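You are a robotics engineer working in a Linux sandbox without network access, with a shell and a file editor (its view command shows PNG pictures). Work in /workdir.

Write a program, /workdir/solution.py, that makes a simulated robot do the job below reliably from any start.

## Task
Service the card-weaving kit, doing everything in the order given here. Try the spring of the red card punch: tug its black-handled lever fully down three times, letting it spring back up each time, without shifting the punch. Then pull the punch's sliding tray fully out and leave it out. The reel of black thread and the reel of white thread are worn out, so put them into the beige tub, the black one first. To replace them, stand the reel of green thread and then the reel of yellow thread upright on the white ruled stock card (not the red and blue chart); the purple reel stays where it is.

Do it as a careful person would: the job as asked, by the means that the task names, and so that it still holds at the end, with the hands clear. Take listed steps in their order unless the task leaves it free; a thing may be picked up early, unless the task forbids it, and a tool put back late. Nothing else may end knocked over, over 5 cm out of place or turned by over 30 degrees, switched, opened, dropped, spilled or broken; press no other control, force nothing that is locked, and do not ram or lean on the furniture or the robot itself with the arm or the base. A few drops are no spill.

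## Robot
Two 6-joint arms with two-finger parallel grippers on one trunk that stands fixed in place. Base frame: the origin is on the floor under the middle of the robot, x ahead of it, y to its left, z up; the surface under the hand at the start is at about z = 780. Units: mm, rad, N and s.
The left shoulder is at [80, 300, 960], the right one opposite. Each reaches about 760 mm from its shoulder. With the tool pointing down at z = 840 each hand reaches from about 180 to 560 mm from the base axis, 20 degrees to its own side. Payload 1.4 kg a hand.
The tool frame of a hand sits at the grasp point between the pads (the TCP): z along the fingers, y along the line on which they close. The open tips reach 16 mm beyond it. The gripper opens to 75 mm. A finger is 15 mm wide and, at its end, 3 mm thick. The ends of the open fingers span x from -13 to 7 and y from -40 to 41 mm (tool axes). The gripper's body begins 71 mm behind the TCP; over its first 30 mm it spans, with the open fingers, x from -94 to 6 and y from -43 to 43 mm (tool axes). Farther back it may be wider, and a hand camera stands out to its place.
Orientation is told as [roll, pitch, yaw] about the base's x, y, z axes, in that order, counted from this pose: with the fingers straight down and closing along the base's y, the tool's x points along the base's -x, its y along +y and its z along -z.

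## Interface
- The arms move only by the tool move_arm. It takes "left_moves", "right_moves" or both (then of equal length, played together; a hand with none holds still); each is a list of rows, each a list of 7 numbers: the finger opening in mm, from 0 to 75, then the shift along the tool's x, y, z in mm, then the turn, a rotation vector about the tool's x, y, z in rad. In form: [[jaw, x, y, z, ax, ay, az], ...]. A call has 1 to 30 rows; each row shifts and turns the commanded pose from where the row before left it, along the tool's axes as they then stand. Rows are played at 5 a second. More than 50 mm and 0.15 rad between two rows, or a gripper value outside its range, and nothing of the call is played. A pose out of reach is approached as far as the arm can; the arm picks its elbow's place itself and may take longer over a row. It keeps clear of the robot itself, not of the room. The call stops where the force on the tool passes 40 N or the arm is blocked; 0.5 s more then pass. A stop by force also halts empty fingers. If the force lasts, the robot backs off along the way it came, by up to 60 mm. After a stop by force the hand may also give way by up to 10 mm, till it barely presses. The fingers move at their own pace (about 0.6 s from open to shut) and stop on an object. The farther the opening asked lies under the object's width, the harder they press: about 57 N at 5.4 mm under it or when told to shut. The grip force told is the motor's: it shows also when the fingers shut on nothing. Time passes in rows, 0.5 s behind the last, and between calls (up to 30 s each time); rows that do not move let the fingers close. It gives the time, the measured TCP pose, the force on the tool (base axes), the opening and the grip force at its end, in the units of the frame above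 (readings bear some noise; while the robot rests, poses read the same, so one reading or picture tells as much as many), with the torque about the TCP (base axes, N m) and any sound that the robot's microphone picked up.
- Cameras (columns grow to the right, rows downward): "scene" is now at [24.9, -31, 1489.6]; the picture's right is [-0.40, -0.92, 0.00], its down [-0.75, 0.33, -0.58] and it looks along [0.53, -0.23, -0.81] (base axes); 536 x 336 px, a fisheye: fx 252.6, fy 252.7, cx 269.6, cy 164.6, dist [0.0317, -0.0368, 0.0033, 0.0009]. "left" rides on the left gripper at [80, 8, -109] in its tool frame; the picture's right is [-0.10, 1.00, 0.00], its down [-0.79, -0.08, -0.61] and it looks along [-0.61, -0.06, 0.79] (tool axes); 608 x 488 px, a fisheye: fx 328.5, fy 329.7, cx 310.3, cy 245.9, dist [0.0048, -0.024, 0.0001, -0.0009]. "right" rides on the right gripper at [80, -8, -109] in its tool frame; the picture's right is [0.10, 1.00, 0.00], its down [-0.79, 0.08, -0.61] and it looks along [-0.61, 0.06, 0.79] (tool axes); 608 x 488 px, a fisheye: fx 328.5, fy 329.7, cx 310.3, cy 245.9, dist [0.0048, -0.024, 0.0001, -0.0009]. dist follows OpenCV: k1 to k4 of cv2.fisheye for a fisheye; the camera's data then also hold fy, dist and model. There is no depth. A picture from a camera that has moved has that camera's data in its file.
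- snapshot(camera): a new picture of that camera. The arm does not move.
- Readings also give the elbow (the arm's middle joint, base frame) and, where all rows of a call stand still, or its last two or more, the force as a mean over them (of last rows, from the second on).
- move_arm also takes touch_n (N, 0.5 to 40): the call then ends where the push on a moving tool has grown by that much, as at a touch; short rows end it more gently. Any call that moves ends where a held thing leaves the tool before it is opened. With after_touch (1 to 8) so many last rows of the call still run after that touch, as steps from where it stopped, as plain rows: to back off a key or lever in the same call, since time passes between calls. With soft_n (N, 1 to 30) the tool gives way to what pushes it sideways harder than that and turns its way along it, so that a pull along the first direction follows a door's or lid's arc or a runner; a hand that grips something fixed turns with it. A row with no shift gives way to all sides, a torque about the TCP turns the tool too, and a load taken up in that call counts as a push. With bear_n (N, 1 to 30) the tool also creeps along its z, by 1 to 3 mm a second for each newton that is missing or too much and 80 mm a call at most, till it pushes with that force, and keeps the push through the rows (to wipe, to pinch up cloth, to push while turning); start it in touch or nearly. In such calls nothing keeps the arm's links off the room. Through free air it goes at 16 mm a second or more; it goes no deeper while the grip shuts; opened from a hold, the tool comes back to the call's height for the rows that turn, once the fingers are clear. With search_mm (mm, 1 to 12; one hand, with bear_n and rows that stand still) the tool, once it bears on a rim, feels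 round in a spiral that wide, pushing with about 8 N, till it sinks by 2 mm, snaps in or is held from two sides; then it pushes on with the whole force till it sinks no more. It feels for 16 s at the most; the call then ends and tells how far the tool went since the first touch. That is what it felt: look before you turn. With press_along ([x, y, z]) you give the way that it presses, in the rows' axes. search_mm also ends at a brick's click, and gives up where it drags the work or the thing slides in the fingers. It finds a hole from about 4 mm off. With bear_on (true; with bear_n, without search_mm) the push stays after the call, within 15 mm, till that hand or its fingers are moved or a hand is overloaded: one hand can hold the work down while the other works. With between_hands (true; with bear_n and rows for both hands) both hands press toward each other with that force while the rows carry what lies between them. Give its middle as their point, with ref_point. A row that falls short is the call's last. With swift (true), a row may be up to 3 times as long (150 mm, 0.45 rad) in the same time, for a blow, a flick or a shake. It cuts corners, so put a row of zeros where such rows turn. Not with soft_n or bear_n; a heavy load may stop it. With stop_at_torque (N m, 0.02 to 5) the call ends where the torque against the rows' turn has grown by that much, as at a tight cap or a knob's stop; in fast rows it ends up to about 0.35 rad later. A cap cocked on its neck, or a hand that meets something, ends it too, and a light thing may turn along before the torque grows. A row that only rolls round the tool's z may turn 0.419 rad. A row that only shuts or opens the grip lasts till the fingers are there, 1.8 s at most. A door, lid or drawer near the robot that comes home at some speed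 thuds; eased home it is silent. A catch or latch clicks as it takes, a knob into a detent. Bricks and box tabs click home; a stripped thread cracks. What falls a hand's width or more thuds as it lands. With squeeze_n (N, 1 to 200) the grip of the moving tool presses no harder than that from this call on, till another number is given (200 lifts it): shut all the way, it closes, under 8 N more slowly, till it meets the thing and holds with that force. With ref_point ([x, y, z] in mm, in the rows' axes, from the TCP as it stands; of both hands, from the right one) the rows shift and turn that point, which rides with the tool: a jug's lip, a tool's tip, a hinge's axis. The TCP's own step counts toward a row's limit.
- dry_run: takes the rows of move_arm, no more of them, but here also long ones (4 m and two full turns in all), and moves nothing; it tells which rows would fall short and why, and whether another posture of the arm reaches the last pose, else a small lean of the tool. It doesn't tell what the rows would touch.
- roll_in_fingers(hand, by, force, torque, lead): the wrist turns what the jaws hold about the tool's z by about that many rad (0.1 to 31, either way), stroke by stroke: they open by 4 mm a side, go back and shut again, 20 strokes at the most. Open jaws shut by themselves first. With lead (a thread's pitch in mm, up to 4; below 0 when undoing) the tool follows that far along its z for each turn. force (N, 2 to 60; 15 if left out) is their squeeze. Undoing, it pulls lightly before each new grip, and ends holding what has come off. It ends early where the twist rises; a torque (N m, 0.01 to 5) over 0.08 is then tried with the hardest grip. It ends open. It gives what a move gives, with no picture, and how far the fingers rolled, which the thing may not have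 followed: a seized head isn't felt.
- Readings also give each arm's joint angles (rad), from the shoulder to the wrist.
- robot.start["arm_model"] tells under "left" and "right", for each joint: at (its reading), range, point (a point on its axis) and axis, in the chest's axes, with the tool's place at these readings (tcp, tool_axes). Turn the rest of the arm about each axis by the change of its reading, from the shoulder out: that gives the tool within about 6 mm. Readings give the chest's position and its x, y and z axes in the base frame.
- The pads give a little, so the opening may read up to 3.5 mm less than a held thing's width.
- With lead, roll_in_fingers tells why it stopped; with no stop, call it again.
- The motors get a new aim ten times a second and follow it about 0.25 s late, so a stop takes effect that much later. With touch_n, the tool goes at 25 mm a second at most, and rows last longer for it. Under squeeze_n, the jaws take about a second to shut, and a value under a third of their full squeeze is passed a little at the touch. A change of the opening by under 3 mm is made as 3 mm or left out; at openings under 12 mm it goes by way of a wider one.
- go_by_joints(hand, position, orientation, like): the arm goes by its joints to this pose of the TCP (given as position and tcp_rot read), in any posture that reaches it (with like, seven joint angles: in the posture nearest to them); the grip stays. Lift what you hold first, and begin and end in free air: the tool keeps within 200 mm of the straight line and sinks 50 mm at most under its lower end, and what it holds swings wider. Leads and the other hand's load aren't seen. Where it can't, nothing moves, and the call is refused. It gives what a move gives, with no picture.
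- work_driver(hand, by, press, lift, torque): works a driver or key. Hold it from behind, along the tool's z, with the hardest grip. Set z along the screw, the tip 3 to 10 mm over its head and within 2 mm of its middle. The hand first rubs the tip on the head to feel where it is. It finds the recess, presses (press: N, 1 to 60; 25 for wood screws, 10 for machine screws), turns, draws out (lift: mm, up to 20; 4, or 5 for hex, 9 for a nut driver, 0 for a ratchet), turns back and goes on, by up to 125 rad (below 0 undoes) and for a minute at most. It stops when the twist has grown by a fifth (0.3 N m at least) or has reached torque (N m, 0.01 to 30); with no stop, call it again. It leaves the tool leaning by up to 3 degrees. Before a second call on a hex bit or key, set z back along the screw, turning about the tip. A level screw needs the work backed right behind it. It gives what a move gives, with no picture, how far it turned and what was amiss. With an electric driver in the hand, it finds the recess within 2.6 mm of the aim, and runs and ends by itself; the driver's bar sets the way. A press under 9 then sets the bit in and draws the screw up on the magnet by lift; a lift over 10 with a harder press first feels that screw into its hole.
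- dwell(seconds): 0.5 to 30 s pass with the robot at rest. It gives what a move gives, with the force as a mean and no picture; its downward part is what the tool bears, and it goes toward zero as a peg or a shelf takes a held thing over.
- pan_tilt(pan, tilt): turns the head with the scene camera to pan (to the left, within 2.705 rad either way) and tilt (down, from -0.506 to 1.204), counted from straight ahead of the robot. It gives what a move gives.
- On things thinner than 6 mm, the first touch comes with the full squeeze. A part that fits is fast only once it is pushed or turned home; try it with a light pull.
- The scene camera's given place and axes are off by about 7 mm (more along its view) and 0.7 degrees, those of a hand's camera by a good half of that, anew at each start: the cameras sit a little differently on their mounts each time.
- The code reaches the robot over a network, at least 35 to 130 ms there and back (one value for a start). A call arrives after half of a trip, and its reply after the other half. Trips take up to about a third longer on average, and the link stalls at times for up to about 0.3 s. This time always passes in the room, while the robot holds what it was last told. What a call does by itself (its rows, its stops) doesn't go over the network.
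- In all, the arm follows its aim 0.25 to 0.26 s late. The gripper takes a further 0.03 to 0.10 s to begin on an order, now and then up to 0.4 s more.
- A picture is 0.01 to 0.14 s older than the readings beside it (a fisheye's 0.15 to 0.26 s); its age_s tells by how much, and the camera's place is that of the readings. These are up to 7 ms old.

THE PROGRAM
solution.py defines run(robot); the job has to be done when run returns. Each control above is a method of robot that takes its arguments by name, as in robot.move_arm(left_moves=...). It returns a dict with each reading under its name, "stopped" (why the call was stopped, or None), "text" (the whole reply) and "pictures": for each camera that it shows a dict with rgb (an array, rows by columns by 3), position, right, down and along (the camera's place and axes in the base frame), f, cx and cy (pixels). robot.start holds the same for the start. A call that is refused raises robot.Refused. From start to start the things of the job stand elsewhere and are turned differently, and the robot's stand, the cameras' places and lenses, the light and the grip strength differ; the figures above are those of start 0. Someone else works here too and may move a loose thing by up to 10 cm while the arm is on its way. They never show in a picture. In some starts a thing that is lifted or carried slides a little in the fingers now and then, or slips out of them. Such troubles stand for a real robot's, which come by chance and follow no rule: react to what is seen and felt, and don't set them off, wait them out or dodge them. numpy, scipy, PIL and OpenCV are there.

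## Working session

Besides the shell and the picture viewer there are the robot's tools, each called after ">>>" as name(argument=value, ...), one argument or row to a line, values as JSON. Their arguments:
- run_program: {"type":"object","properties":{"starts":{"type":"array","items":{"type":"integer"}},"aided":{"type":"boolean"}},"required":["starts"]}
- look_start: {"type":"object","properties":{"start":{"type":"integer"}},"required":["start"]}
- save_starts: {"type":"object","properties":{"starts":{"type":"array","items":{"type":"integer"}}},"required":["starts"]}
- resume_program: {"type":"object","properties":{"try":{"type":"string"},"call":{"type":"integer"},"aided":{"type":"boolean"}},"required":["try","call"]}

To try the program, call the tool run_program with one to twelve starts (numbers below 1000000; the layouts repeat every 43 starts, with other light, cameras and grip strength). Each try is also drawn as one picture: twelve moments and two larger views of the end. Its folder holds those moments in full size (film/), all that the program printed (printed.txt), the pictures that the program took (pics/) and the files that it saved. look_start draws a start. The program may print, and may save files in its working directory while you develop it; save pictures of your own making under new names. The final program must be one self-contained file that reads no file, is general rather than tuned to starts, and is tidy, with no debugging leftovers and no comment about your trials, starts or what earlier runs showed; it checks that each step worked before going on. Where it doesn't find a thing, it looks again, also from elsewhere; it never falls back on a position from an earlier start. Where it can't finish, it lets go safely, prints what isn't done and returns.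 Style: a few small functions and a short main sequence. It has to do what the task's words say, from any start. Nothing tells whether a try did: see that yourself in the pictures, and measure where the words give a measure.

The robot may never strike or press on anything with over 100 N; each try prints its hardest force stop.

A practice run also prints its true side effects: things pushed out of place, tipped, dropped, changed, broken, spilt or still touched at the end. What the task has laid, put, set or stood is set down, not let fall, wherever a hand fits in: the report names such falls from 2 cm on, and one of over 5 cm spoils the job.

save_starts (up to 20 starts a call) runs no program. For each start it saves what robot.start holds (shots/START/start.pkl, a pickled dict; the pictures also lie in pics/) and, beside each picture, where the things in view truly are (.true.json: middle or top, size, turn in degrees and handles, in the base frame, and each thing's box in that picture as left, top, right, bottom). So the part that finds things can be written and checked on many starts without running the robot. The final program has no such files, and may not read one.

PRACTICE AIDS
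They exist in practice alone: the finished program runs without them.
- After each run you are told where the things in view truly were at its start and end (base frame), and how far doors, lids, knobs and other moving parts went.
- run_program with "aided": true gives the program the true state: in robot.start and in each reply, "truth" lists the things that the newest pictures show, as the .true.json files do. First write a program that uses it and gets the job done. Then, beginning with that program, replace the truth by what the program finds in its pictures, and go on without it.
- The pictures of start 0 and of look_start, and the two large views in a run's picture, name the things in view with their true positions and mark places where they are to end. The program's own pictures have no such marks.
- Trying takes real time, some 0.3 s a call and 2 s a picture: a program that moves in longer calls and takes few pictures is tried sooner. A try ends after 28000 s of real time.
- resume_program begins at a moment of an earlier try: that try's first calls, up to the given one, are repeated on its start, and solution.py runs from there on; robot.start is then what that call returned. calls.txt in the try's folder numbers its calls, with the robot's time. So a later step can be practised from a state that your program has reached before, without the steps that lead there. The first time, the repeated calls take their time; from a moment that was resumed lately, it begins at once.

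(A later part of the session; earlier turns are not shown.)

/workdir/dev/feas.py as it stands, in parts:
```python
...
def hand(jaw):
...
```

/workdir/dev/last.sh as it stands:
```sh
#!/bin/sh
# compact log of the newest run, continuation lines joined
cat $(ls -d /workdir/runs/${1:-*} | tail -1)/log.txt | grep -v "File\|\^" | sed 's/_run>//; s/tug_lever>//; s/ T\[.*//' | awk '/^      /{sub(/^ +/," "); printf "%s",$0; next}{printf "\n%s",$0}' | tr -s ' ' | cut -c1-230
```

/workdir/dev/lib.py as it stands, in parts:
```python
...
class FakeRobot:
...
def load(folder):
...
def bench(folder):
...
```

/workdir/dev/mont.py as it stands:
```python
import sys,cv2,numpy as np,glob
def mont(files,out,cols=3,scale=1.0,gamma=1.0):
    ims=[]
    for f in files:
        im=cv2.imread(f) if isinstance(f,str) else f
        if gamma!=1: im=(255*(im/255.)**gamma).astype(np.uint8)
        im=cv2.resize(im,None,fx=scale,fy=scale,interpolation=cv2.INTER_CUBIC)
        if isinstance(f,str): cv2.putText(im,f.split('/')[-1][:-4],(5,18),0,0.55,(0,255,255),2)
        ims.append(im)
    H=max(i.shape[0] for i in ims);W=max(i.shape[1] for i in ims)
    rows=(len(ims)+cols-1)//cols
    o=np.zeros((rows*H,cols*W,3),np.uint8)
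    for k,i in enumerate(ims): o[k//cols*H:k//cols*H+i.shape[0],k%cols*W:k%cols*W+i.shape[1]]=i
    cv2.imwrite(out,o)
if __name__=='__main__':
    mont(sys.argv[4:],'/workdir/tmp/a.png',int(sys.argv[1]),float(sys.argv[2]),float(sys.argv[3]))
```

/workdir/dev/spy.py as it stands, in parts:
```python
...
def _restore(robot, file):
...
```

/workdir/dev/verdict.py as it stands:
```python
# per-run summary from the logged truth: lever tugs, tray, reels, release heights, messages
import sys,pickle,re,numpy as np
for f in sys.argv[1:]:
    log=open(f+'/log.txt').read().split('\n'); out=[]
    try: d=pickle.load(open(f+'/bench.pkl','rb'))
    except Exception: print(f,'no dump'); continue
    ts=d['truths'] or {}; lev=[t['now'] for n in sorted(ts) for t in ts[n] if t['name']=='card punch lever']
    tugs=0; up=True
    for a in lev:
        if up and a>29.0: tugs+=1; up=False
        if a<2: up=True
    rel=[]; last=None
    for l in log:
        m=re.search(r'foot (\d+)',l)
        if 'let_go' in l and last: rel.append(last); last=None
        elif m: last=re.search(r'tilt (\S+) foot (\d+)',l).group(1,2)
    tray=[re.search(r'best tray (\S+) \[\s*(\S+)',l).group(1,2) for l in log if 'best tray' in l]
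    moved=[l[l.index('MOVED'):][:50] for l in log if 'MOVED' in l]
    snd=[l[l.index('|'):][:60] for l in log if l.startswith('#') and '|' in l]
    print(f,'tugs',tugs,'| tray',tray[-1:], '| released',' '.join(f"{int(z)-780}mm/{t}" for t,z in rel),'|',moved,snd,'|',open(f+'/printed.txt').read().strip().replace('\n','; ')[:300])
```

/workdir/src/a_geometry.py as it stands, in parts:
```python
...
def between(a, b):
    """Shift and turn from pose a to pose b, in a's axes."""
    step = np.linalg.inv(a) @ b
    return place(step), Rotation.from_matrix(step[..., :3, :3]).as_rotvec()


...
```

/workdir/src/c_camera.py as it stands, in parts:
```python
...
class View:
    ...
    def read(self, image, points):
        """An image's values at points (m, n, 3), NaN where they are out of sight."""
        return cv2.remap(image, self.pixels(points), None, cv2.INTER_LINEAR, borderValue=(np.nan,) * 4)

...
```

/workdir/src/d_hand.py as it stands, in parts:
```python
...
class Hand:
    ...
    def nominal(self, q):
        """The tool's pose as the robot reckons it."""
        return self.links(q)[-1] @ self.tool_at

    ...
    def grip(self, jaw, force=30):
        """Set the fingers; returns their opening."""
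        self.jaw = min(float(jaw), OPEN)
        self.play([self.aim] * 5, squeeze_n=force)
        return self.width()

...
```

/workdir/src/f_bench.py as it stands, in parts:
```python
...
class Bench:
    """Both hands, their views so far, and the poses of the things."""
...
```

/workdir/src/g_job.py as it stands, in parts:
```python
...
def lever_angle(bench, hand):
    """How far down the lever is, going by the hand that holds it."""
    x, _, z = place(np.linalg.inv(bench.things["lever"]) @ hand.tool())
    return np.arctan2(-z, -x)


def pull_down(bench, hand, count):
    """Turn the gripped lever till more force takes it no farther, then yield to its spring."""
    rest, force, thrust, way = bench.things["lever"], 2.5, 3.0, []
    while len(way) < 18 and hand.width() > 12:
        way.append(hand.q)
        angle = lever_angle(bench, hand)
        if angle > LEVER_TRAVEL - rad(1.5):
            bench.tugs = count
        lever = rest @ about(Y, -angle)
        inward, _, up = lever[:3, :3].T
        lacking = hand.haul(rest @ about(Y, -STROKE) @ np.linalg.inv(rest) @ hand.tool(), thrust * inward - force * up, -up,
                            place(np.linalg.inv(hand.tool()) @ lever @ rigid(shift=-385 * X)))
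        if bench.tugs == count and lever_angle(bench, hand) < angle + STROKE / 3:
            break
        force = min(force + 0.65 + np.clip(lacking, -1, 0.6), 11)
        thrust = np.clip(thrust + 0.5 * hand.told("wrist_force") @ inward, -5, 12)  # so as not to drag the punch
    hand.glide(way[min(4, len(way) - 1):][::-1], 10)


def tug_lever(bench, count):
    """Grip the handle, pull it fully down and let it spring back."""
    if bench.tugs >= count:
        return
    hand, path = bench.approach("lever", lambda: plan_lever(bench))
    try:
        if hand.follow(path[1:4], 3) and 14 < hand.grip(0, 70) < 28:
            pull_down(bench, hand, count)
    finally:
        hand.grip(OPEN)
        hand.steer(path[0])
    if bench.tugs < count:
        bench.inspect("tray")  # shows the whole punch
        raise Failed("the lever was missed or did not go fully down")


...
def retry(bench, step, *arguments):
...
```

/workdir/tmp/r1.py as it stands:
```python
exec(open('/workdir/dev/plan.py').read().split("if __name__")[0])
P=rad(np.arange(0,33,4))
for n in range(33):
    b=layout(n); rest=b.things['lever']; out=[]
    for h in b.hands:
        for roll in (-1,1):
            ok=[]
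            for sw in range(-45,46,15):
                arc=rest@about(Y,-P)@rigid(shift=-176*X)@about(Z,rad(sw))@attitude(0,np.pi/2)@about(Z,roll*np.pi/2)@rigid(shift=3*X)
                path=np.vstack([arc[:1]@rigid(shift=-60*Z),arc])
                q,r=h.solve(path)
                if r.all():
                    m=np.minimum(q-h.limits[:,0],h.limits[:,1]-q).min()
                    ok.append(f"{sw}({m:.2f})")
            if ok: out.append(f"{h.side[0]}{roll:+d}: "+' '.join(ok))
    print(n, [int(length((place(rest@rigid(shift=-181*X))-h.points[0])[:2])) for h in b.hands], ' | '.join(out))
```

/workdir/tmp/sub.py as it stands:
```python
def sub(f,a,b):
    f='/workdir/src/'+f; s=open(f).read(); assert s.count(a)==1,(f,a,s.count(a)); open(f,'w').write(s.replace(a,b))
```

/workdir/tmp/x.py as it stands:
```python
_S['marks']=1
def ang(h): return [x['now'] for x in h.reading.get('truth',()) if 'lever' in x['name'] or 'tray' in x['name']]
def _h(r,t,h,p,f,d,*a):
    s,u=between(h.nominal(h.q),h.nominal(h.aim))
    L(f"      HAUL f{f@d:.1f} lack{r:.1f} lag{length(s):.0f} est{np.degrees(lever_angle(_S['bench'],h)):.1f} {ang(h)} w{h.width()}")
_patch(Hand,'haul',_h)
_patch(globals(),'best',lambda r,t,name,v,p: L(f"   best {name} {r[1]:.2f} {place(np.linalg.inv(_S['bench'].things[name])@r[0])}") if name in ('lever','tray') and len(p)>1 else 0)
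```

```bash
cd /workdir && python3 dev/verdict.py runs/054_* | cut -c1-260; dev/last.sh '054_start67' | grep -n "STOP" ; dev/last.sh '054_start67' | grep -B22 -A8 "STOP" | head -70 | cut -c1-200
```

```text
runs/054_start64 tugs 3 | tray [('0.69', '0.')] | released 10mm/14/18 6mm/19/20 1mm/1/2 1mm/0/0 | [] [] | calls 373 pictures 58 cpu 85 MB 475
runs/054_start66 tugs 3 | tray [('0.70', '1.')] | released 24mm/34/34 16mm/2/0 1mm/0/0 1mm/0/0 | ['MOVED bead dish [-1. -2.  0.] in hand [ 2.6 -1.   '] [] | calls 372 pictures 55 cpu 79 MB 506
runs/054_start67 tugs 3 | tray [('0.70', '1.')] | released 34mm/15/18 28mm/17/17 1mm/0/2 1mm/0/0 | ['MOVED bead dish [-2. -2.  0.] in hand [1.  0.2 1. '] [] | the left arm stopped: stopped in row 1 (left hand): the force on the tool passed its limit at 40 N (t
runs/054_start68 tugs 3 | tray [('0.69', '0.')] | released 28mm/10/9 28mm/15/16 1mm/0/0 1mm/0/0 | [] [] | calls 371 pictures 54 cpu 78 MB 495
runs/054_start69 tugs 3 | tray [('0.69', '0.')] | released 9mm/21/21 15mm/13/12 1mm/1/2 1mm/1/6 | [] [] | calls 384 pictures 54 cpu 74 MB 472
82:#68 115s grip l n5 [722.2 55. 953. ] y109 t-0 l-58 F[-2.8 0. 0. ] w18.2 g59.1 STOP stopped in row 1 (left hand): the force on the tool passed its limit at 40 N (the readings are from after the stop); the commanded pose is now the 
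103:#86 145s grip l n5 [721.7 54.7 953.8] y110 t-5 l-59 F[-2. 0.5 1.8] w18.2 g58.4 STOP stopped in row 1 (left hand): the force on the tool passed its limit at 40 N (the readings are from after the stop); the commanded pose is now the
124:#104 176s grip l n5 [721.4 54.2 951.2] y110 t-5 l-59 F[-10. 4. 0.7] w18.0 g59.0 STOP stopped in row 1 (left hand): the force on the tool passed its limit at 40 N (the readings are from after the stop); the commanded pose is now th
 fit dish v16 n32284 [ 691.3 -172.8 780. ] yaw0 up1.00 s0.72 0.9s
 fit tub v16 n11450 [ 701.6 -420.9 780. ] yaw0 up1.00 s0.63 1.1s
 fit black v16 n73567 [ 689.1 -156.4 805.5] yaw0 up1.00 s0.63 1.5s
 fit fallen black v16 n956371 [ 690.6 -156.2 805.5] yaw-7 up-1.00 s0.71 8.7s
 fit fallen black v16 n1 [ 689.1 -156.4 808.5] yaw-17 up-0.99 s0.73 0.3s
 fit white v16 n73455 [ 688.8 -188.4 805.5] yaw0 up1.00 s0.71 0.8s
 fit green v16 n73366 [502.5 80.4 801.5] yaw0 up1.00 s0.82 1.0s
 fit yellow v16 n73253 [ 514.5 -356.8 801.5] yaw0 up1.00 s0.76 0.7s
 fit purple v16 n73140 [ 578.6 -471. 801.5] yaw0 up1.00 s0.68 0.6s
== state 59
 plan_lever [] left [ 656.5 55.5 1004. ] y112 t0 l-64 .. [731.8 54.6 966.7] y109 t0 l-64 .. [696.6 55. 893.8] y110 t0 l-79 0.3s
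#60 103s approach>travel l n17 [ 657.4 57.5 1009.1] y111 t0 l-64 F[ 4.1 -0.5 1.1] w74.9 g0.0
#61 105s approach>grip l n5 [ 658.6 59.2 1010.2] y111 t-0 l-64 F[-1.7 1.3 0.7] w66.0 g0.0
#62 107s approach>steer l n5 [ 657.4 55.9 1007.3] y112 t-0 l-64 F[-1. 1. 1.6] w66.0 g0.0
#64 picture 19 left approach>refresh>look>view
 view 16 ties 3 0.5s
 fit known punch v1 n1 [733.1 58.9 780. ] yaw-0 up1.00 s0.83 moved [-0.5 1.3 0. ] 0.0s
 best lever 0.87 [ 0. -0. 2.]
 update lever True
#65 110s follow>steer l n7 [680.1 51.2 989.7] y111 t-0 l-64 F[-6.3 2. 0. ] w66.0 g0.0
#66 112s follow>steer l n7 [707.5 54.9 979.4] y110 t0 l-63 F[-7.4 2.3 -1.6] w66.0 g0.1
#67 114s follow>steer l n7 [733.7 54.8 969.9] y110 t-1 l-63 F[-7.4 2.7 0.2] w66.0 g0.0
#68 115s grip l n5 [722.2 55. 953. ] y109 t-0 l-58 F[-2.8 0. 0. ] w18.2 g59.1 STOP stopped in row 1 (left hand): the force on the tool passed its limit at 40 N (the readings are from after the stop); 
#69 117s grip l n5 [727.2 54. 964.1] y110 t-1 l-61 F[ 0.3 -0.1 0.5] w74.9 g0.2
#70 120s steer l n11 [660.3 59.1 991.1] y110 t1 l-62 F[ 6.3 -2.1 0. ] w74.9 g0.1
#72 124s recover>grip l n5 [660.6 59.6 992. ] y110 t1 l-62 F[ 6.5 -1.5 -0.1] w74.9 g0.1
#73 125s recover>withdraw>steer l n5 [658.4 59.1 997.9] y110 t1 l-62 F[ 0.7 0.2 -1.5] w74.9 g0.0
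#74 127s recover>withdraw>steer l n6 [ 659. 59.1 1010.9] y110 t2 l-62 F[-0.4 0.4 -1.7] w74.9 g0.1
#75 129s recover>withdraw>steer l n5 [ 657.9 59.6 1021.7] y110 t2 l-62 F[-0.1 0.2 -2. ] w74.9 g0.0
#76 130s recover>withdraw>steer l n5 [ 656. 58.5 1033.3] y110 t1 l-63 F[-0.1 0.4 -0.9] w74.9 g0.2
#77 132s recover>withdraw>steer l n5 [ 654.9 58.9 1043.3] y110 t2 l-62 F[-1. 0.6 -1.8] w74.9 g0.0
 plan_lever [] left [ 657.9 62.6 1005.5] y114 t-7 l-64 .. [732.8 54.6 968.4] y112 t-7 l-64 .. [697.6 55. 895.4] y110 t-5 l-79 0.3s
#78 134s approach>travel l n4 [ 657.4 62.5 1011.1] y114 t-7 l-64 F[ 0.6 -1.2 1.4] w74.9 g0.1
#79 135s approach>grip l n5 [ 657.3 60.5 1009.5] y114 t-7 l-64 F[-1. -0.2 0.9] w66.0 g0.0
#80 137s approach>steer l n5 [ 657.9 62.5 1006.4] y113 t-7 l-64 F[-0.6 -0.6 2.3] w66.0 g0.2
#82 picture 20 left approach>refresh>look>view
 view 17 ties 3 0.5s
 fit known punch v1 n1 [733.1 58.3 780. ] yaw-0 up1.00 s0.84 moved [-0.5 0.8 0. ] 0.0s
 best lever 0.86 [ 0. -0. -0.5]
 update lever True
#83 140s follow>steer l n7 [682.1 58.7 988.5] y114 t-8 l-64 F[-6.2 2. -0.7] w66.0 g0.0
#84 142s follow>steer l n7 [708. 58.3 982.1] y113 t-8 l-64 F[-6.9 2.7 0.3] w66.0 g0.1
#85 144s follow>steer l n7 [731.5 55.8 968.7] y112 t-7 l-63 F[-8.3 2. -1.1] w66.0 g0.1
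#86 145s grip l n5 [721.7 54.7 953.8] y110 t-5 l-59 F[-2. 0.5 1.8] w18.2 g58.4 STOP stopped in row 1 (left hand): the force on the tool passed its limit at 40 N (the readings are from after the stop);
#87 147s grip l n5 [727.2 54.4 962.8] y111 t-6 l-61 F[-3.5 1.3 -0.3] w74.9 g0.1
#88 150s steer l n11 [660.4 64.9 994.2] y112 t-6 l-62 F[ 6.2 -1.9 0.2] w74.9 g0.1
#90 154s recover>grip l n5 [661.5 67.9 994.2] y112 t-6 l-62 F[ 5.6 -1. 0.2] w74.9 g0.1
#91 155s recover>withdraw>steer l n5 [ 659.4 68. 1000. ] y112 t-6 l-62 F[ 0.7 0.1 -2.2] w74.9 g0.2
#92 157s recover>withdraw>steer l n6 [ 659.6 66.9 1015.8] y112 t-6 l-63 F[ 0.1 0.5 -2.2] w74.9 g0.0
#93 159s recover>withdraw>steer l n5 [ 658. 67.5 1023.3] y112 t-6 l-62 F[-0.1 -0.1 -2.1] w74.9 g0.0
#94 160s recover>withdraw>steer l n5 [ 657.4 67.7 1034. ] y112 t-6 l-62 F[-0.1 0.9 -1.9] w74.9 g0.0
#95 162s recover>withdraw>steer l n5 [ 656.6 68. 1045.5] y112 t-6 l-62 F[-0.3 0.6 -2.1] w74.9 g0.0
 plan_lever [] left [ 657.6 62.6 1005.2] y114 t-7 l-64 .. [732.5 54.6 968. ] y112 t-7 l-64 .. [697.3 55. 895. ] y110 t-5 l-79 0.3s
#96 164s approach>travel l n4 [ 660. 66.7 1011.5] y113 t-7 l-64 F[-0.4 0.7 1.2] w74.9 g0.1
#97 165s approach>grip l n5 [ 660.4 66.6 1011.3] y114 t-7 l-64 F[-1.8 -0.3 0.8] w66.0 g0.1
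#98 167s approach>steer l n5 [ 658.7 64.5 1007.2] y113 t-7 l-64 F[ 0.2 -0.2 2.3] w66.0 g0.0
#100 picture 21 left approach>refresh>look>view
 view 18 ties 4 0.5s
 fit known punch v1 n1 [733.1 59.1 780. ] yaw-1 up1.00 s0.84 moved [-0.5 1.5 0. ] 0.0s
 best lever 0.87 [ 0. -0. -0.]
 update lever True
#101 170s follow>steer l n7 [679.5 58. 988.8] y113 t-7 l-63 F[-6.4 2.2 0. ] w66.0 g0.2
#102 172s follow>steer l n7 [707.1 55.6 979.9] y113 t-8 l-63 F[-7.6 1.2 -0.7] w66.0 g0.2
#103 174s follow>steer l n7 [733.3 54.5 969.2] y113 t-8 l-64 F[-8.7 1.9 -0.6] w66.0 g0.1
#104 176s grip l n5 [721.4 54.2 951.2] y110 t-5 l-59 F[-10. 4. 0.7] w18.0 g59.0 STOP stopped in row 1 (left hand): the force on the tool passed its limit at 40 N (the readings are from after the stop)
#105 177s grip l n5 [723.5 54.2 955.9] y111 t-6 l-60 F[ 1.3 -0.6 1.1] w74.6 g0.2
#106 180s steer l n11 [ 664.9 63.9 1001.9] y112 t-6 l-62 F[ 5.5 -2. 0.2] w74.6 g0.0
#108 184s recover>grip l n5 [ 665.9 66.3 1001.9] y112 t-6 l-62 F[ 5.4 -1.6 0.2] w74.6 g0.0
#109 185s recover>withdraw>steer l n5 [ 664.5 66.8 1008.4] y112 t-6 l-62 F[ 1. -0.4 -2.5] w74.6 g0.0
#110 187s recover>withdraw>steer l n6 [ 663.5 65.7 1022. ] y112 t-6 l-62 F[-0.2 0.3 -2.2] w74.6 g0.0
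```

```bash
cd /workdir && dev/last.sh '054_start67' | sed -n '134,215p' | cut -c1-170; cat dev/show.py; python3 - <<'E'
import pickle,numpy as np,glob
np.set_printoptions(precision=2,suppress=True,linewidth=200)
for f in sorted(glob.glob('/workdir/runs/054_*')):
    d=pickle.load(open(f+'/bench.pkl','rb'))
    for s,h in d['hands'].items():
        e=h['errors']; print(f[-7:],s,np.degrees(e[:9]),e[9:15],np.degrees(e[15:18]),e[18:],h['tips'].ravel())
E
```

```text
#114 194s approach>travel l n4 [ 657.4 63.8 1013. ] y114 t-8 l-64 F[ 3.6 -0.4 -0.3] w74.6 g0.0
#115 195s approach>grip l n5 [ 657.2 63.9 1011.7] y114 t-8 l-64 F[ 4.2 -2.2 0. ] w65.8 g0.1
#116 197s approach>steer l n5 [ 656.7 62.7 1010.3] y114 t-8 l-64 F[-2.4 1.6 -0.2] w65.8 g0.0
#117 198s approach>steer l n5 [ 657.6 62.4 1007.7] y114 t-7 l-64 F[-5.1 2.7 -0.3] w65.8 g0.1
#119 picture 22 left approach>refresh>look>view
 view 19 ties 4 0.5s
 fit known punch v1 n1 [734.9 59.1 780. ] yaw-0 up1.00 s0.84 moved [1.2 1.5 0. ] 0.0s
 best lever 0.88 [ 0. -0. 1.]
 update lever True
#120 202s follow>steer l n7 [682.4 56.4 994.1] y114 t-8 l-64 F[-6.4 1.8 -0.3] w65.8 g0.0
#121 204s follow>steer l n7 [707.8 56.2 981.2] y113 t-7 l-63 F[-4.7 1.2 0.3] w65.8 g0.1
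#122 206s follow>steer l n7 [734.4 55.7 969.8] y113 t-8 l-64 F[-8. 3.1 -0.8] w65.8 g0.1
#123 208s grip l n5 [724.2 56.2 950.8] y109 t-5 l-59 F[-7.5 3.7 1.3] w18.0 g59.0
#124 210s pull_down>haul l n5 [718.7 52.7 945.6] y109 t-5 l-61 F[11.2 -4. 2.9] w18.0 g58.9 HAUL f2.5 lack2.1 lag14 est9.6 [8.4, 0.0] w18.0
#125 211s pull_down>haul l n5 [716.8 58.2 938.6] y109 t-4 l-64 F[ 8.1 -2.7 3.6] w18.0 g58.8 HAUL f3.7 lack0.7 lag33 est12.4 [11.2, 0.0] w18.0
#126 212s pull_down>haul l n4 [713.5 60.3 929.3] y109 t-4 l-67 F[ 3.2 -1.6 4.8] w18.0 g59.2 HAUL f5.0 lack-0.5 lag44 est16.0 [14.4, 0.0] w18.0
#127 214s pull_down>haul l n4 [710.2 59.8 922.7] y109 t-4 l-69 F[ 1.4 -2.7 5.7] w18.0 g59.2 HAUL f5.1 lack0.7 lag50 est18.7 [17.0, 0.0] w18.0
#128 215s pull_down>haul l n4 [707.2 59.8 914.8] y108 t-3 l-72 F[ 5.2 -1.6 5. ] w18.0 g59.1 HAUL f6.4 lack0.3 lag56 est21.8 [19.8, 0.0] w18.0
#129 217s pull_down>haul l n4 [705.2 60.3 907.5] y108 t-3 l-75 F[-2.9 -0.5 8.8] w18.0 g58.7 HAUL f7.3 lack0.7 lag61 est24.6 [22.3, 0.0] w18.0
#130 218s pull_down>haul l n4 [703. 59.9 900.9] y108 t-3 l-77 F[-0.6 -0.7 7.3] w18.0 g59.1 HAUL f8.6 lack0.6 lag61 est27.1 [25.1, 0.0] w18.0
#131 219s pull_down>haul l n4 [701. 60. 892.3] y106 t-1 l-80 F[-3.5 0.1 9. ] w18.2 g58.8 HAUL f9.8 lack-0.0 lag61 est30.3 [27.6, 0.0] w18.2
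#132 221s pull_down>haul l n4 [699.9 59.3 888. ] y106 t-1 l-83 F[-3.3 1.6 11.2] w18.5 g58.3 HAUL f10.4 lack1.8 lag64 est31.9 [29.3, 0.0] w18.5
#133 222s pull_down>haul l n4 [699.1 56. 887.6] y109 t-4 l-85 F[-5.2 2.3 14.9] w19.9 g59.3 HAUL f11.0 lack3.7 lag68 est32.1 [29.4, 0.0] w19.9
#134 226s pull_down l n17 [710.6 57.4 925.9] y110 t-5 l-70 F[ 5.2 -1.9 0.6] w18.5 g59.3
#135 228s grip l n5 [715.3 55.2 950.2] y116 t-10 l-73 F[ 5. -1.2 0.1] w74.9 g0.6
#136 231s steer l n11 [659.7 61.6 987.4] y110 t-3 l-61 F[ 6.2 -1.9 -0.5] w74.6 g0.1
== state 136
 plan_lever [] left [ 658.3 62.6 1005.9] y114 t-7 l-64 .. [733.2 54.6 968.8] y112 t-7 l-64 .. [698. 55. 895.8] y110 t-5 l-79 0.3s
#137 232s approach>travel l n3 [ 656.7 64.1 1001. ] y113 t-6 l-62 F[ 4.9 -1.1 -0.4] w74.6 g0.0
#138 234s approach>grip l n5 [ 656.4 62.9 1001.2] y113 t-7 l-62 F[ 2.5 0.2 -1.4] w65.5 g0.1
#139 236s approach>steer l n5 [ 657.1 63.5 1004. ] y113 t-7 l-63 F[ 2.5 -2. -2.9] w65.5 g0.1
#141 picture 23 left approach>refresh>look>view
 view 20 ties 5 0.5s
 fit known punch v1 n1 [734.5 58.4 780. ] yaw-1 up1.00 s0.84 moved [0.9 0.8 0. ] 0.0s
 best lever 0.84 [ 0. -0. -0.5]
 update lever True
#142 239s follow>steer l n7 [ 679.7 56.7 1008.1] y115 t-9 l-65 F[-6.1 1.6 -1.4] w65.5 g0.0
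#143 241s follow>steer l n6 [682.5 60.2 994.1] y113 t-7 l-64 F[-3.1 1.3 1.1] w65.5 g0.0
#144 243s follow>steer l n7 [708.3 57.5 981.2] y113 t-7 l-64 F[-6.8 2.8 -0.3] w65.5 g0.1
#145 245s follow>steer l n7 [732.5 54.9 970.3] y113 t-8 l-64 F[-7.3 2.7 0.2] w65.5 g0.0
#146 247s grip l n5 [722.8 54.4 954.4] y110 t-5 l-59 F[-1.4 -0.6 4.4] w18.5 g51.9
#147 249s pull_down>haul l n5 [716.2 52.5 945.4] y110 t-5 l-62 F[10.1 -3.1 3.4] w18.2 g51.3 HAUL f2.5 lack0.1 lag11 est10.0 [8.7, 0.0] w18.2
#148 250s pull_down>haul l n5 [713.2 58.5 936.1] y109 t-5 l-65 F[ 9.8 -2.9 1.4] w18.2 g50.7 HAUL f3.3 lack-1.2 lag27 est13.6 [12.3, 0.0] w18.2
#149 252s pull_down>haul l n4 [708.7 59.2 926.8] y109 t-4 l-68 F[12.2 -5.1 2.4] w18.2 g51.0 HAUL f2.9 lack-1.0 lag39 est17.3 [15.7, 0.0] w18.2
#150 253s pull_down>haul l n4 [705.3 60.6 919. ] y109 t-4 l-71 F[ 9.1 -4.5 2.7] w18.2 g50.6 HAUL f2.6 lack0.0 lag47 est20.4 [18.6, 0.0] w18.2
#151 254s pull_down>haul l n4 [702.1 59.7 911.1] y109 t-5 l-74 F[ 9.4 -4.6 3. ] w18.2 g51.0 HAUL f3.3 lack0.0 lag49 est23.5 [21.5, 0.0] w18.2
#152 256s pull_down>haul l n4 [699.7 59.9 905.5] y109 t-4 l-77 F[11.1 -5.8 3.3] w18.2 g51.3 HAUL f3.9 lack1.0 lag49 est25.6 [23.9, 0.0] w18.2
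#153 257s pull_down>haul l n4 [697.5 60.3 897.5] y109 t-4 l-79 F[ 7.3 -4.5 5.9] w18.2 g51.4 HAUL f5.2 lack0.9 lag50 est28.6 [26.3, 0.0] w18.2
#154 258s pull_down>haul l n4 [696.3 61.1 892.7] y107 t-3 l-82 F[12.1 -6.4 5.7] w18.5 g51.5 HAUL f6.4 lack1.9 lag53 est30.3 [28.3, 0.0] w18.5
#155 260s pull_down>haul l n3 [696. 61.3 888.5] y106 t-2 l-83 F[ 6.3 -4.1 8.6] w18.7 g52.7 HAUL f7.7 lack3.2 lag56 est31.8 [29.3, 0.0] w18.7
#156 261s pull_down>haul l n3 [695.6 60.4 887.9] y107 t-3 l-84 F[ 0.7 -2.4 13.4] w19.4 g57.9 HAUL f8.9 lack4.6 lag61 est32.1 [29.4, 0.0] w19.4
#157 264s pull_down l n15 [702.1 56.3 920.4] y110 t-6 l-72 F[ 6. -1.7 0.3] w18.5 g51.6
#158 266s grip l n5 [707.1 56.5 952.8] y117 t-13 l-76 F[ 4.2 -1.6 1.3] w74.9 g0.0
#159 269s steer l n11 [657. 63.2 971.2] y109 t-2 l-58 F[ 2.6 -0.1 -1.7] w74.9 g0.1
== state 159
 plan_lever [] left [ 657.9 62.6 1005.5] y114 t-7 l-64 .. [732.8 54.6 968.4] y112 t-7 l-64 .. [697.6 55. 895.4] y110 t-5 l-79 0.3s
#160 271s approach>travel l n3 [ 657.7 62.9 1006.5] y114 t-7 l-63 F[ 4.6 -0.7 -0.9] w74.9 g0.1
#161 272s approach>grip l n5 [ 656.7 62.3 1005.5] y113 t-7 l-63 F[ 6.4 -2. 0.9] w66.0 g0.1
#162 274s approach>steer l n5 [ 658.2 63.1 1007.9] y114 t-7 l-64 F[ 4.5 -1.7 0.3] w66.0 g0.1
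#164 picture 24 left approach>refresh>look>view
 view 21 ties 6 0.5s
 fit known punch v1 n1 [733.6 59.4 780. ] yaw-1 up1.00 s0.84 moved [-0. 1.9 0. ] 0.1s
 best lever 0.86 [ 0. -0. -0.5]
 update lever True
#165 278s follow>steer l n7 [ 680.3 58.9 1004.1] y115 t-9 l-65 F[-5.9 0.8 0.1] w66.0 g0.0
#166 279s follow>steer l n5 [682. 58.1 993.6] y114 t-8 l-64 F[-6.4 1.5 -0.2] w66.0 g0.1
#167 281s follow>steer l n7 [707.8 58.5 980.2] y112 t-7 l-63 F[-7.3 2.2 -0.6] w66.0 g0.0
#168 283s follow>steer l n7 [732.3 54.2 968.5] y112 t-7 l-63 F[-8.1 2.4 -0.7] w66.0 g0.1
#169 285s grip l n5 [722.3 54. 951. ] y109 t-4 l-59 F[-7.7 2.3 2.7] w18.2 g59.3
#170 287s pull_down>haul l n5 [716.9 53.7 944.5] y109 t-4 l-61 F[10. -3.4 2.1] w18.0 g58.9 HAUL f2.5 lack1.3 lag13 est10.0 [8.5, 0.0] w18.0
#171 288s pull_down>haul l n5 [714.5 58.8 936.7] y109 t-4 l-64 F[13.2 -4.5 3.2] w18.0 g59.2 HAUL f3.7 lack0.2 lag31 est13.0 [11.5, 0.0] w18.0
#172 290s pull_down>haul l n5 [710.5 58.9 927.7] y109 t-4 l-67 F[ 2.8 -3. 3.7] w18.0 g58.9 HAUL f4.6 lack-0.7 lag49 est16.6 [14.7, 0.0] w18.0
#173 291s pull_down>haul l n4 [707. 58.5 921. ] y109 t-4 l-70 F[ 4.9 -4.4 4.3] w18.0 g59.0 HAUL f4.5 lack0.3 lag55 est19.3 [17.6, 0.0] w18.0
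#174 293s pull_down>haul l n4 [704.4 58.8 913.7] y109 t-3 l-73 F[ 4.9 -3.9 5. ] w18.0 g59.2 HAUL f5.5 lack0.5 lag59 est22.1 [20.4, 0.0] w18.0
#175 294s pull_down>haul l n4 [702.1 59. 905.6] y108 t-3 l-75 F[ 1.4 -2.1 7.2] w18.0 g58.7 HAUL f6.6 lack0.7 lag60 est25.2 [23.0, 0.0] w18.0
#176 295s pull_down>haul l n4 [700.1 58.6 899.9] y107 t-2 l-78 F[ 1.4 -2.4 6.7] w18.0 g59.6 HAUL f7.9 lack1.4 lag62 est27.4 [25.2, 0.0] w18.0
#177 297s pull_down>haul l n4 [698.5 58.4 893.4] y107 t-1 l-80 F[ 2.4 -2.6 6.9] w18.2 g59.4 HAUL f9.1 lack0.8 lag64 est29.8 [27.7, 0.0] w18.2
#178 298s pull_down>haul l n4 [697.8 59.1 888.4] y106 t-1 l-83 F[ 0. -2.3 10.8] w18.5 g58.5 HAUL f10.4 lack2.1 lag67 est31.6 [29.3, 0.0] w18.5
#179 300s pull_down>haul l n4 [698. 58.7 888. ] y108 t-2 l-84 F[-0.8 -1.2 13.5] w19.2 g59.0 HAUL f11.0 lack4.6 lag70 est31.7 [29.4, 0.0] w19.2
#180 304s pull_down l n17 [706.4 56. 923.5] y110 t-5 l-71 F[ 6.9 -1.7 0.1] w18.5 g59.0
#181 306s grip l n5 [710.9 53.1 952.3] y116 t-11 l-74 F[ 3.7 -0.8 0.6] w74.9 g0.1
#182 308s steer l n11 [657.9 63.8 980.2] y110 t-3 l-60 F[ 5.8 -1.7 -1.2] w74.9 g0.0
exec(open('/workdir/dev/lib.py').read())
import types
b=bench(glob.glob(f'/workdir/runs/{sys.argv[1]}*')[0]); cols,s=int(sys.argv[2]),float(sys.argv[3]); ims=[]
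for a in sys.argv[4:]:
    v=b.views[int(a)] if a[0]!='#' else min(b.views,key=lambda v:abs(v.log['n']-int(a[1:])))
    i=b.views.index(v); T=dict(b.views[min(i+1,len(b.views)-1)].log['things']); v.pose=v.log['pose']
    if v.log['held']: T[v.log['held']]=v.log['tool']@v.log['load']
    im=draw(v,T,s,0.65,terms=[0]); cv2.putText(im,f"{i} #{v.log['n']}",(5,18),0,0.6,(0,255,255),2); ims.append(im)
mont(ims,'/workdir/tmp/a.png',cols)
start64 right [-0.06  1.44  0.18 -3.2   0.73 -0.63 -0.   -0.92 -0.  ] [-12.16   0.08   4.46   1.44   0.29  -2.72] [-0.15  0.34  0.09] [4.04 0.79 9.91] [208.17 196.12 391.76 210.88]
start64 left [ 0.07  1.62 -0.92 -0.21  0.43  1.86  0.4  -1.14 -0.  ] [-3.65 -1.65 -1.71  1.22  0.49 -3.02] [ 0.14 -0.02  0.35] [-2.44  1.03  3.51] [227.6  214.88 405.85 198.12]
start66 right [-0.01  0.78 -0.59 -2.28 -0.23 -1.34 -0.06 -0.45 -0.  ] [-11.24  -0.45  -2.28   1.1   -0.06  -3.89] [-0.13 -0.05  0.07] [-2.33  1.66  0.37] [228.79 196.38 401.09 210.88]
start66 left [ 0.09  0.93 -0.7   1.14 -0.1   0.7   0.1  -0.42 -0.  ] [ 2.64  1.98 -0.37  1.15  0.43 -1.38] [-0.26 -0.1   0.58] [ 0.21  0.4  -4.37] [224.74 217.62 392.86 200.62]
start67 right [ 0.31  1.23  0.42 -1.25  1.88 -1.92 -0.18 -0.86  0.  ] [-1.92  3.9   2.59  1.62 -0.   -2.77] [-0.26 -0.39  0.04] [ 1.09  1.78 -5.84] [225.6  197.62 390.85 210.88]
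start67 left [ 0.4   0.96  0.1  -3.21  0.55  1.17 -0.08 -0.74 -0.01] [-9.45  2.56  2.99  1.46  0.26 -2.38] [-0.21 -0.13 -0.28] [-0.24  2.1  11.11] [219.1  211.12 406.14 196.62]
start68 right [-0.45  0.8  -0.08 -1.26 -2.14 -0.62 -0.03 -0.44 -0.01] [-4.37  0.29  0.16  0.96  0.06 -2.74] [ 0.07 -0.12  0.24] [-0.68 -0.96  2.25] [226.28 203.62 400.88 216.88]
start68 left [ 0.68  0.77 -0.06 -0.47  2.82  0.11  0.19 -0.51 -0.01] [-1.95  0.63 -1.87  0.89  0.64 -4.81] [-0.15  0.12 -0.18] [ 2.25 -0.11  0.99] [220.57 215.62 395.77 201.38]
start69 right [-0.11  1.33 -0.37 -1.54 -0.98 -0.11 -0.02 -0.77 -0.  ] [-7.68 -2.15  0.63  0.49  0.13 -3.33] [-0.36  0.22  0.28] [-2.61 -1.34 -8.1 ] [232.3  205.38 395.56 218.38]
start69 left [-0.39  0.83 -0.25  1.52 -1.25 -4.82  0.23 -0.56  0.01] [ 2.41 -0.95 -1.44  1.48  0.27 -2.76] [ 0.04  0.29 -0.07] [-1.78  1.55  8.16] [221.12 211.38 405.42 196.88]
```

```bash
cd /workdir && python3 - <<'E'
exec(open('/workdir/dev/lib.py').read())
np.set_printoptions(precision=0,suppress=True,linewidth=200)
for f in sorted(glob.glob('/workdir/runs/054_*')+glob.glob('/workdir/runs/04[478]_*')):
    d=pickle.load(open(f+'/bench.pkl','rb')); b=Bench(FakeRobot(d['start'])); H={h.side:h for h in b.hands}
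    P=d['plays']
    for a,c in zip(P,P[1:]):
        if c['where'].endswith('tug_lever>grip') and 'follow' in a['where']:
            h=H[c['side']]; pa,pc,pm=h.nominal(a['q']),h.nominal(c['q']),h.nominal(a['aim'])
            print(f[-11:],c['side'][0],c['n'],'q',1000*a['q'],'lag',1000*(a['aim']-a['q']),'->',1000*(c['aim']-c['q']),'aim',between(pa,pm)[0],'moved',between(pa,pc)[0],'F',c['F'])
E
```

```text
044_start19 l 68 q [  272.   236.  1972.   124.  1873. -1419.] lag [-3.  3. -2. -5. -5. -2.] -> [ -3.   3.  -2. -14.  -3.  -4.] aim [-0.  1.  1.] moved [-0. -2.  0.] F [-4.  1.  0.]
044_start19 l 92 q [  304.   264.  1948.   148.  1979. -1391.] lag [ -6.   6. -11.  -1. -13.  -5.] -> [ -4.   6. -11.  -1. -10.  -5.] aim [-0.  3.  2.] moved [ 0. -0.  0.] F [-3. -0. -0.]
044_start19 l 116 q [  304.   265.  1937.   166.  1979. -1386.] lag [ -4.  11. -11.  -7.  -5.  -5.] -> [ -4.   7. -10.  -7.  -5.  -7.] aim [-1.  3.  3.] moved [-0. -1.  1.] F [-4.  0. -0.]
044_start20 l 73 q [ 258. 1079.  777.  290. 1792. 1672.] lag [ 1. -2. -4.  6.  6. -1.] -> [  1.   2.   7. -90.  18. -10.] aim [-0. -2. -1.] moved [-0. 16. -4.] F [-5.  1.  3.]
044_start20 l 99 q [ 257. 1070.  792.  281. 1789. 1667.] lag [-5. 16.  0. -3.  2. -5.] -> [ -6.  20.  -2. -89.  14. -20.] aim [-3.  9.  6.] moved [ 0. 19. -2.] F [-4.  2.  3.]
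044_start20 l 122 q [ 260. 1059.  812.  276. 1796. 1672.] lag [-12.  35. -23.  -2.  -7.  -8.] -> [-12.  36. -23. -82.   9. -18.] aim [-6.  9. 11.] moved [ 1. 19. -1.] F [-7.  1.  2.]
/044_start4 r 69 q [ -124.   494.  1580.   307.  2084. -1047.] lag [ -5.   9.  -3. -17.  -9.  -7.] -> [ -5.   7.  -3. -12.  -2.  -2.] aim [-1. -1.  4.] moved [-2.  0.  1.] F [-4.  1.  0.]
/044_start4 r 94 q [ -124.   499.  1562.   337.  2087. -1038.] lag [ -3.   7.   3. -24.  -7.  -8.] -> [ -3.   5.  -1. -10.  -2.   3.] aim [-1. -1.  4.] moved [-2. -0.  1.] F [0. 1. 2.]
/044_start4 r 121 q [ -122.   499.  1571.   311.  2084. -1044.] lag [-5.  6. -3. -8. -8. -9.] -> [-5.  4. -3. -9. -3. -4.] aim [ 0. -1.  3.] moved [-1.  1.  1.] F [-3.  2. -1.]
047_start44 l 68 q [  311.   426.  1707.   202.  1794. -1386.] lag [ -3.  12. -12.  -5.   3.   2.] -> [ -3.   7.   2. -21.   5.   0.] aim [1. 2. 3.] moved [-1.  1.  0.] F [-3.  0.  1.]
047_start44 l 93 q [  312.   426.  1700.   213.  1796. -1382.] lag [ -4.  11.  -9. -12.  -5. -10.] -> [ -4.   8.  -7. -15.  -5.  -6.] aim [0. 3. 3.] moved [-0. -1.  1.] F [-3.  1.  0.]
047_start44 l 118 q [  312.   426.  1702.   206.  1799. -1386.] lag [ -4.  11. -11. -10.  -8.  -4.] -> [ -3.   8.  -7. -17.   0.  -2.] aim [-0.  3.  3.] moved [-1. -1.  1.] F [-2.  0. -0.]
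047_start46 l 68 q [  515.   581.  1449.   353.  1955. -1175.] lag [ -3.  11.  -4. -15.  -8.  -2.] -> [ -5.   9.  -5. -13.  -6.  -4.] aim [-2. -0.  4.] moved [-1. -1.  1.] F [-5.  2.  0.]
047_start46 l 93 q [  520.   592.  1433.   367.  1962. -1175.] lag [ -5.  10.  -6. -16. -11.  -1.] -> [ -5.   9.  -8. -12.  -7.  -1.] aim [-1.  1.  4.] moved [-1. -1.  1.] F [-4.  2. -0.]
047_start46 l 118 q [  515.   597.  1419.   374.  1957. -1171.] lag [ -4.   5.   6. -15.  -9.  -7.] -> [ -4.  -0.   6. -18.  -2.  -5.] aim [ 0. -1.  4.] moved [-1. -3.  2.] F [-4.  2. -0.]
047_start50 l 68 q [  463.   770.  1147.   440.  1897. -1302.] lag [ -3.   9.   1. -14.  -2.  -7.] -> [ -3.   4.   7. -24.   1.  -5.] aim [ 0. -1.  4.] moved [-0. -2.  1.] F [-4.  1.  1.]
047_start50 l 93 q [  464.   775.  1133.   466.  1906. -1300.] lag [ -1.  11.  -0. -16.  -8.  -8.] -> [ -3.  11.  -0. -16.  -4.  -4.] aim [-2. -1.  5.] moved [-2. -0. -0.] F [-4.  2.  1.]
047_start50 l 118 q [  464.   775.  1140.   454.  1906. -1302.] lag [ -2.   8.   4. -18.  -9.   0.] -> [ -1.   6.   6. -16.  -2.  -2.] aim [-1. -2.  4.] moved [-1.  0.  1.] F [-8.  3. -0.]
048_start43 l 68 q [  574.   880.   930.   552.  2018. -1161.] lag [ -6.  11.  -6.  -9. -16.  -9.] -> [ -4.  11.  -6. -12.  -2.  -8.] aim [-1. -0.  5.] moved [-1. -1.  1.] F [-4.  3. -0.]
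048_start43 l 93 q [  572.   887.   915.   555.  2009. -1162.] lag [-3.  6.  5. -4. -9. -8.] -> [ -5.   6.   4. -13.  -5.  -6.] aim [ 1. -3.  4.] moved [-1. -3. -0.] F [-8.  4. -1.]
048_start43 l 119 q [  572.   890.   906.   567.  2012. -1166.] lag [ -4.  11.  -1.   2. -10.  -0.] -> [-4. 11. -3. -9. -5. -4.] aim [ 1. -5.  5.] moved [ 0. -3.  0.] F [-4.  1.  0.]
048_start45 l 68 q [  476.   920.   864.   483.  1977. -1264.] lag [ -5.   4.   8.   4. -11.  -8.] -> [-4.  2. 10.  0. -4. -7.] aim [ 2. -6.  4.] moved [-0. -1.  1.] F [ 1. -2.  2.]
048_start45 l 93 q [  475.   925.   852.   492.  1974. -1272.] lag [-4.  5.  8.  1. -3. -4.] -> [-4.  0. 14. -4. -5. -7.] aim [ 2. -6.  4.] moved [ 0. -1.  1.] F [-2. -0.  1.]
048_start45 l 119 q [  475.   923.   853.   496.  1974. -1271.] lag [ -6.   2.  20.  -7. -10.  -3.] -> [-6.  0. 20. -8. -8. -5.] aim [ 3. -7.  5.] moved [-0. -1.  1.] F [-5.  1. -0.]
048_start48 l 68 q [  424.   904.   916.   407.  1553. -1316.] lag [ 0.  9. -3.  4. -3. -2.] -> [-2.  9. -3.  6. -3. 10.] aim [ 0. -4.  3.] moved [-1.  1.  0.] F [-6.  3.  1.]
048_start48 l 92 q [  443.   960.   798.   497.  1653. -1306.] lag [-3.  4.  7. -0. -6. -1.] -> [-3.  4.  6. -6. -6.  7.] aim [ 2. -4.  3.] moved [ 0. -1.  0.] F [-1. -1.  1.]
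048_start48 l 117 q [  442.   970.   780.   504.  1649. -1302.] lag [ -2.  18. -19.  18.  -2.  -1.] -> [-3.  9. -2. -5. -6.  9.] aim [ 2. -5.  4.] moved [ 1. -2.  1.] F [-1.  0. -0.]
048_start49 l 68 q [  363.   791.  1101.   363.  1847. -1344.] lag [ -5.  13. -12.   4.  -3.  -4.] -> [-5.  5.  3. -5. -3. -4.] aim [ 2. -1.  4.] moved [-0.  1.  1.] F [-3.  1.  1.]
048_start49 l 93 q [  365.   791.  1094.   379.  1848. -1340.] lag [ -9.   7.  -9.   1. -12.  -9.] -> [-7.  7. -8.  6. -9. -3.] aim [3. 1. 3.] moved [0. 2. 0.] F [-3.  0.  0.]
048_start49 l 118 q [  363.   794.  1080.   379.  1850. -1342.] lag [-6. 11. -7.  4. -9. -6.] -> [ -8.   6.   3. -18.  -6.  -8.] aim [ 2. -3.  4.] moved [-1. -3.  0.] F [-3.  1.  0.]
048_start51 l 68 q [  483.   733.  1199.   403.  1930. -1302.] lag [ -4.   5.   3. -14.  -5.  -2.] -> [ -4.   1.   6. -11.  -5.  -2.] aim [ 0. -0.  3.] moved [-0.  0.  1.] F [-2. -0.  1.]
048_start51 l 93 q [  480.   730.  1208.   393.  1930. -1309.] lag [ -1.   6.  -3. -10.  -7.  -5.] -> [ -1.   5.  -1. -10.  -2.  -5.] aim [-1.  1.  2.] moved [-1.  0.  0.] F [-7.  2.  1.]
048_start51 l 118 q [  483.   733.  1201.   408.  1932. -1300.] lag [ -4.   9.  -5. -11.  -5.  -7.] -> [ -4.   4.   6. -11.  -2.  -3.] aim [0. 1. 4.] moved [-1.  2.  1.] F [-2. -0.  1.]
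054_start64 l 69 q [  407.   911.   899.   489.  1775. -1330.] lag [-7.  0. 10. -3. -6. -2.] -> [-7.  0. 12.  4. -8. -0.] aim [ 4. -3.  2.] moved [-0.  3. -0.] F [-1. -0. -1.]
054_start64 l 93 q [  431.   970.   792.   565.  1883. -1307.] lag [ -5.   3.  13. -12.  -4.  -3.] -> [-5.  3. 14. -2. -6. -3.] aim [ 2. -4.  4.] moved [-0.  3. -0.] F [-6.  3.  0.]
054_start64 l 119 q [  433.   979.   761.   583.  1887. -1302.] lag [ -8.   7.   4.  -4. -11.  -6.] -> [-6.  7.  4. -9. -4. -6.] aim [ 3. -3.  5.] moved [ 0. -1.  1.] F [-4.  1.  1.]
054_start66 l 68 q [  436.   941.   833.   527.  1895. -1285.] lag [ 1.  9. -2.  2. -0. -7.] -> [ -1.  -1.  21. -19.   1.  -7.] aim [-1. -3.  3.] moved [-1. -0. -0.] F [-6.  2. -0.]
054_start66 l 93 q [  445.   974.   761.   574.  1916. -1269.] lag [ -3.  -2.  21. -12.  -7.  -8.] -> [ -3.  -7.  23. -17.  -6.  -1.] aim [ 1. -5.  4.] moved [ 0. -2.  2.] F [ 2. -2.  2.]
054_start66 l 119 q [  442.   974.   764.   571.  1915. -1276.] lag [  0. -11.  40. -23.  -5.  -3.] -> [ -1. -11.  40. -31.  -3.  -0.] aim [-0. -6.  2.] moved [-0. -2. -0.] F [-1. -1.  2.]
054_start67 l 69 q [ 346. 1093.  735.  278. 1862. 1712.] lag [-2.  4. 12. -9. -3. -6.] -> [-1.  2.  4. 38. -9.  5.] aim [-1.  6.  3.] moved [ 2.  8. -4.] F [ 0. -0.  0.]
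054_start67 l 87 q [ 325. 1063.  815.  211. 1772. 1719.] lag [ -2.  15. -29.  25.  -9.  -3.] -> [ 2.  0. -2. 47. -9.  2.] aim [-0.  2.  2.] moved [ 1.  7. -1.] F [-4.  1. -0.]
054_start67 l 105 q [ 325. 1075.  794.  216. 1768. 1723.] lag [ -1.   5.   3.  -0. -11.  -6.] -> [ 1.  1.  2. 14.  0. -2.] aim [1. 5. 2.] moved [ 1. 17. -3.] F [ 1. -1.  1.]
054_start67 l 123 q [ 323. 1080.  782.  222. 1768. 1719.] lag [-10.  23.   1.   6. -17.  -8.] -> [-10.  21.   5. -84.   0.  -6.] aim [-5. 16.  8.] moved [-0. 22. -1.] F [-8.  4.  1.]
054_start67 l 146 q [ 325. 1070.  799.  216. 1768. 1723.] lag [ -9.  40. -36.   7.  -6. -15.] -> [-10.  42. -36. -72.  11.  -9.] aim [-5.  9. 10.] moved [ 1. 19. -2.] F [-1. -1.  4.]
054_start67 l 169 q [ 326. 1075.  792.  222. 1768. 1719.] lag [ -9.  31. -12.  -1.  -9. -14.] -> [-11.  31. -11. -84.   3.  -9.] aim [-5. 13. 10.] moved [ 0. 20. -1.] F [-8.  2.  3.]
054_start68 l 70 q [  393.   927.   860.   515.  1737. -1307.] lag [ -6. -18.  11.  -8.  -2.  -7.] -> [ -4. -18.  14. -17.   0.  -8.] aim [ 3.  7. -5.] moved [ 1. -1. -0.] F [-1.  1.  1.]
054_start68 l 101 q [  400.   923.   855.   515.  1751. -1293.] lag [ 2. -2. 14. -9.  5.  3.] -> [  1.  -2.  12. -21.   7.   0.] aim [ 0. -3.  1.] moved [ 0. -4.  0.] F [-3.  1.  0.]
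054_start68 l 126 q [  394.   935.   841.   524.  1751. -1299.] lag [-4.  4. 14. -3. -7.  0.] -> [ -4.   2.  14. -13.  -3.  -2.] aim [ 3. -6.  4.] moved [ 0. -3.  1.] F [-6.  2.  0.]
054_start69 l 69 q [  442.   925.   850.   520.  1913. -1189.] lag [-4. 10.  4.  2. -3. -6.] -> [-4.  8.  4. -2. -1. -8.] aim [ 3. -6.  5.] moved [ 0. -2.  1.] F [-5.  2.  0.]
054_start69 l 94 q [  449.   923.   859.   510.  1936. -1175.] lag [ -5.  19. -15.   6.  -8.  -2.] -> [ -5.  17. -15.   5.  -4.  -2.] aim [ 2. -4.  6.] moved [-0. -1.  1.] F [-5.  1.  0.]
054_start69 l 121 q [  447.   942.   817.   536.  1929. -1173.] lag [ -4.  10.   4.  -2.  -5. -10.] -> [ -4.   8.   2. -11.  -1.  -5.] aim [ 2. -5.  5.] moved [ 0. -4.  1.] F [ 2. -2.  2.]
```

```bash
cd /workdir && cat tmp/hard.py; ls runs/054_start67; cat tmp/sub.py
```

```text
def ang(h): return [x['now'] for x in h.reading.get('truth',()) if 'lever' in x['name'] or 'ram' in x['name']]
def _run(robot):
    b=_restore(robot,'/workdir/runs/044_start19/state59.pkl'); h=_S['hands']['left']
    Lv=b.things['lever']; yaw=bearing(b.things['punch'][:3,0])
    def at(a,up=0): return rigid(shift=place(Lv@about(Y,-a)@rigid(shift=-168*X))+up*Z)@attitude(yaw,rad(12))
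    print(h.solve(np.array([at(0,70),at(0),at(0.5)]))[1])
    b.travel(h,at(0,70)); h.grip(70); h.steer(at(0,30),4); h.steer(at(0,4),3); print('w',h.grip(0,200))
    F=4; globals()["LONGEST_LEAD"]=0.3
    for a in list(range(3,31,3))+[32]*24:
        up=(Lv@about(Y,-rad(min(a,29))))[:3,2]
        F=3.5+0.45*a if a<32 else F+1.7
        try: lack=h.haul(at(rad(a),4),-F*up,-up)
        except Failed as e: print(e,h.told('wrist_force'),ang(h)); break
        h.reading=robot.dwell(seconds=0.5)
        a==32 and print(a,f"F{F:.1f} lack{lack:.1f}",h.told('wrist_force'),ang(h),h.width(),[l for l in h.reading['text'].split('\n') if 'sound' in l.lower()])
bench.pkl
calls.txt
film
film.png
log.txt
pics
printed.txt
solution.py
state136.pkl
state159.pkl
state182.pkl
state187.pkl
state214.pkl
state264.pkl
state358.pkl
state408.pkl
state456.pkl
state462.pkl
state463.pkl
state59.pkl
def sub(f,a,b):
    f='/workdir/src/'+f; s=open(f).read(); assert s.count(a)==1,(f,a,s.count(a)); open(f,'w').write(s.replace(a,b))
```

```bash
cd /workdir && cat > tmp/e.py <<'E'
exec(open('tmp/sub.py').read())
sub('g_job.py','''        way.append(hand.q)
        angle = lever_angle(bench, hand)
''','''        way.append(hand.q)
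        if len(way) in (3, 5):  # the grip tightens as the hand comes into line with the handle
            hand.grip(0, 12 * len(way))
        angle = lever_angle(bench, hand)
''')
sub('g_job.py','14 < hand.grip(0, 70) < 28','14 < hand.grip(0, 15) < 30')
E
python3 tmp/e.py; cat tmp/x.py > tmp/r1.py; cat >> tmp/r1.py <<'E'
_S['marks']=0
def _run(robot):
    b=_restore(robot,'/workdir/runs/054_start67/state59.pkl')
    for k in (1,2,3): retry(b,tug_lever,k)
E
dev/build.sh tmp/r1.py
```

```text
(no output)
```

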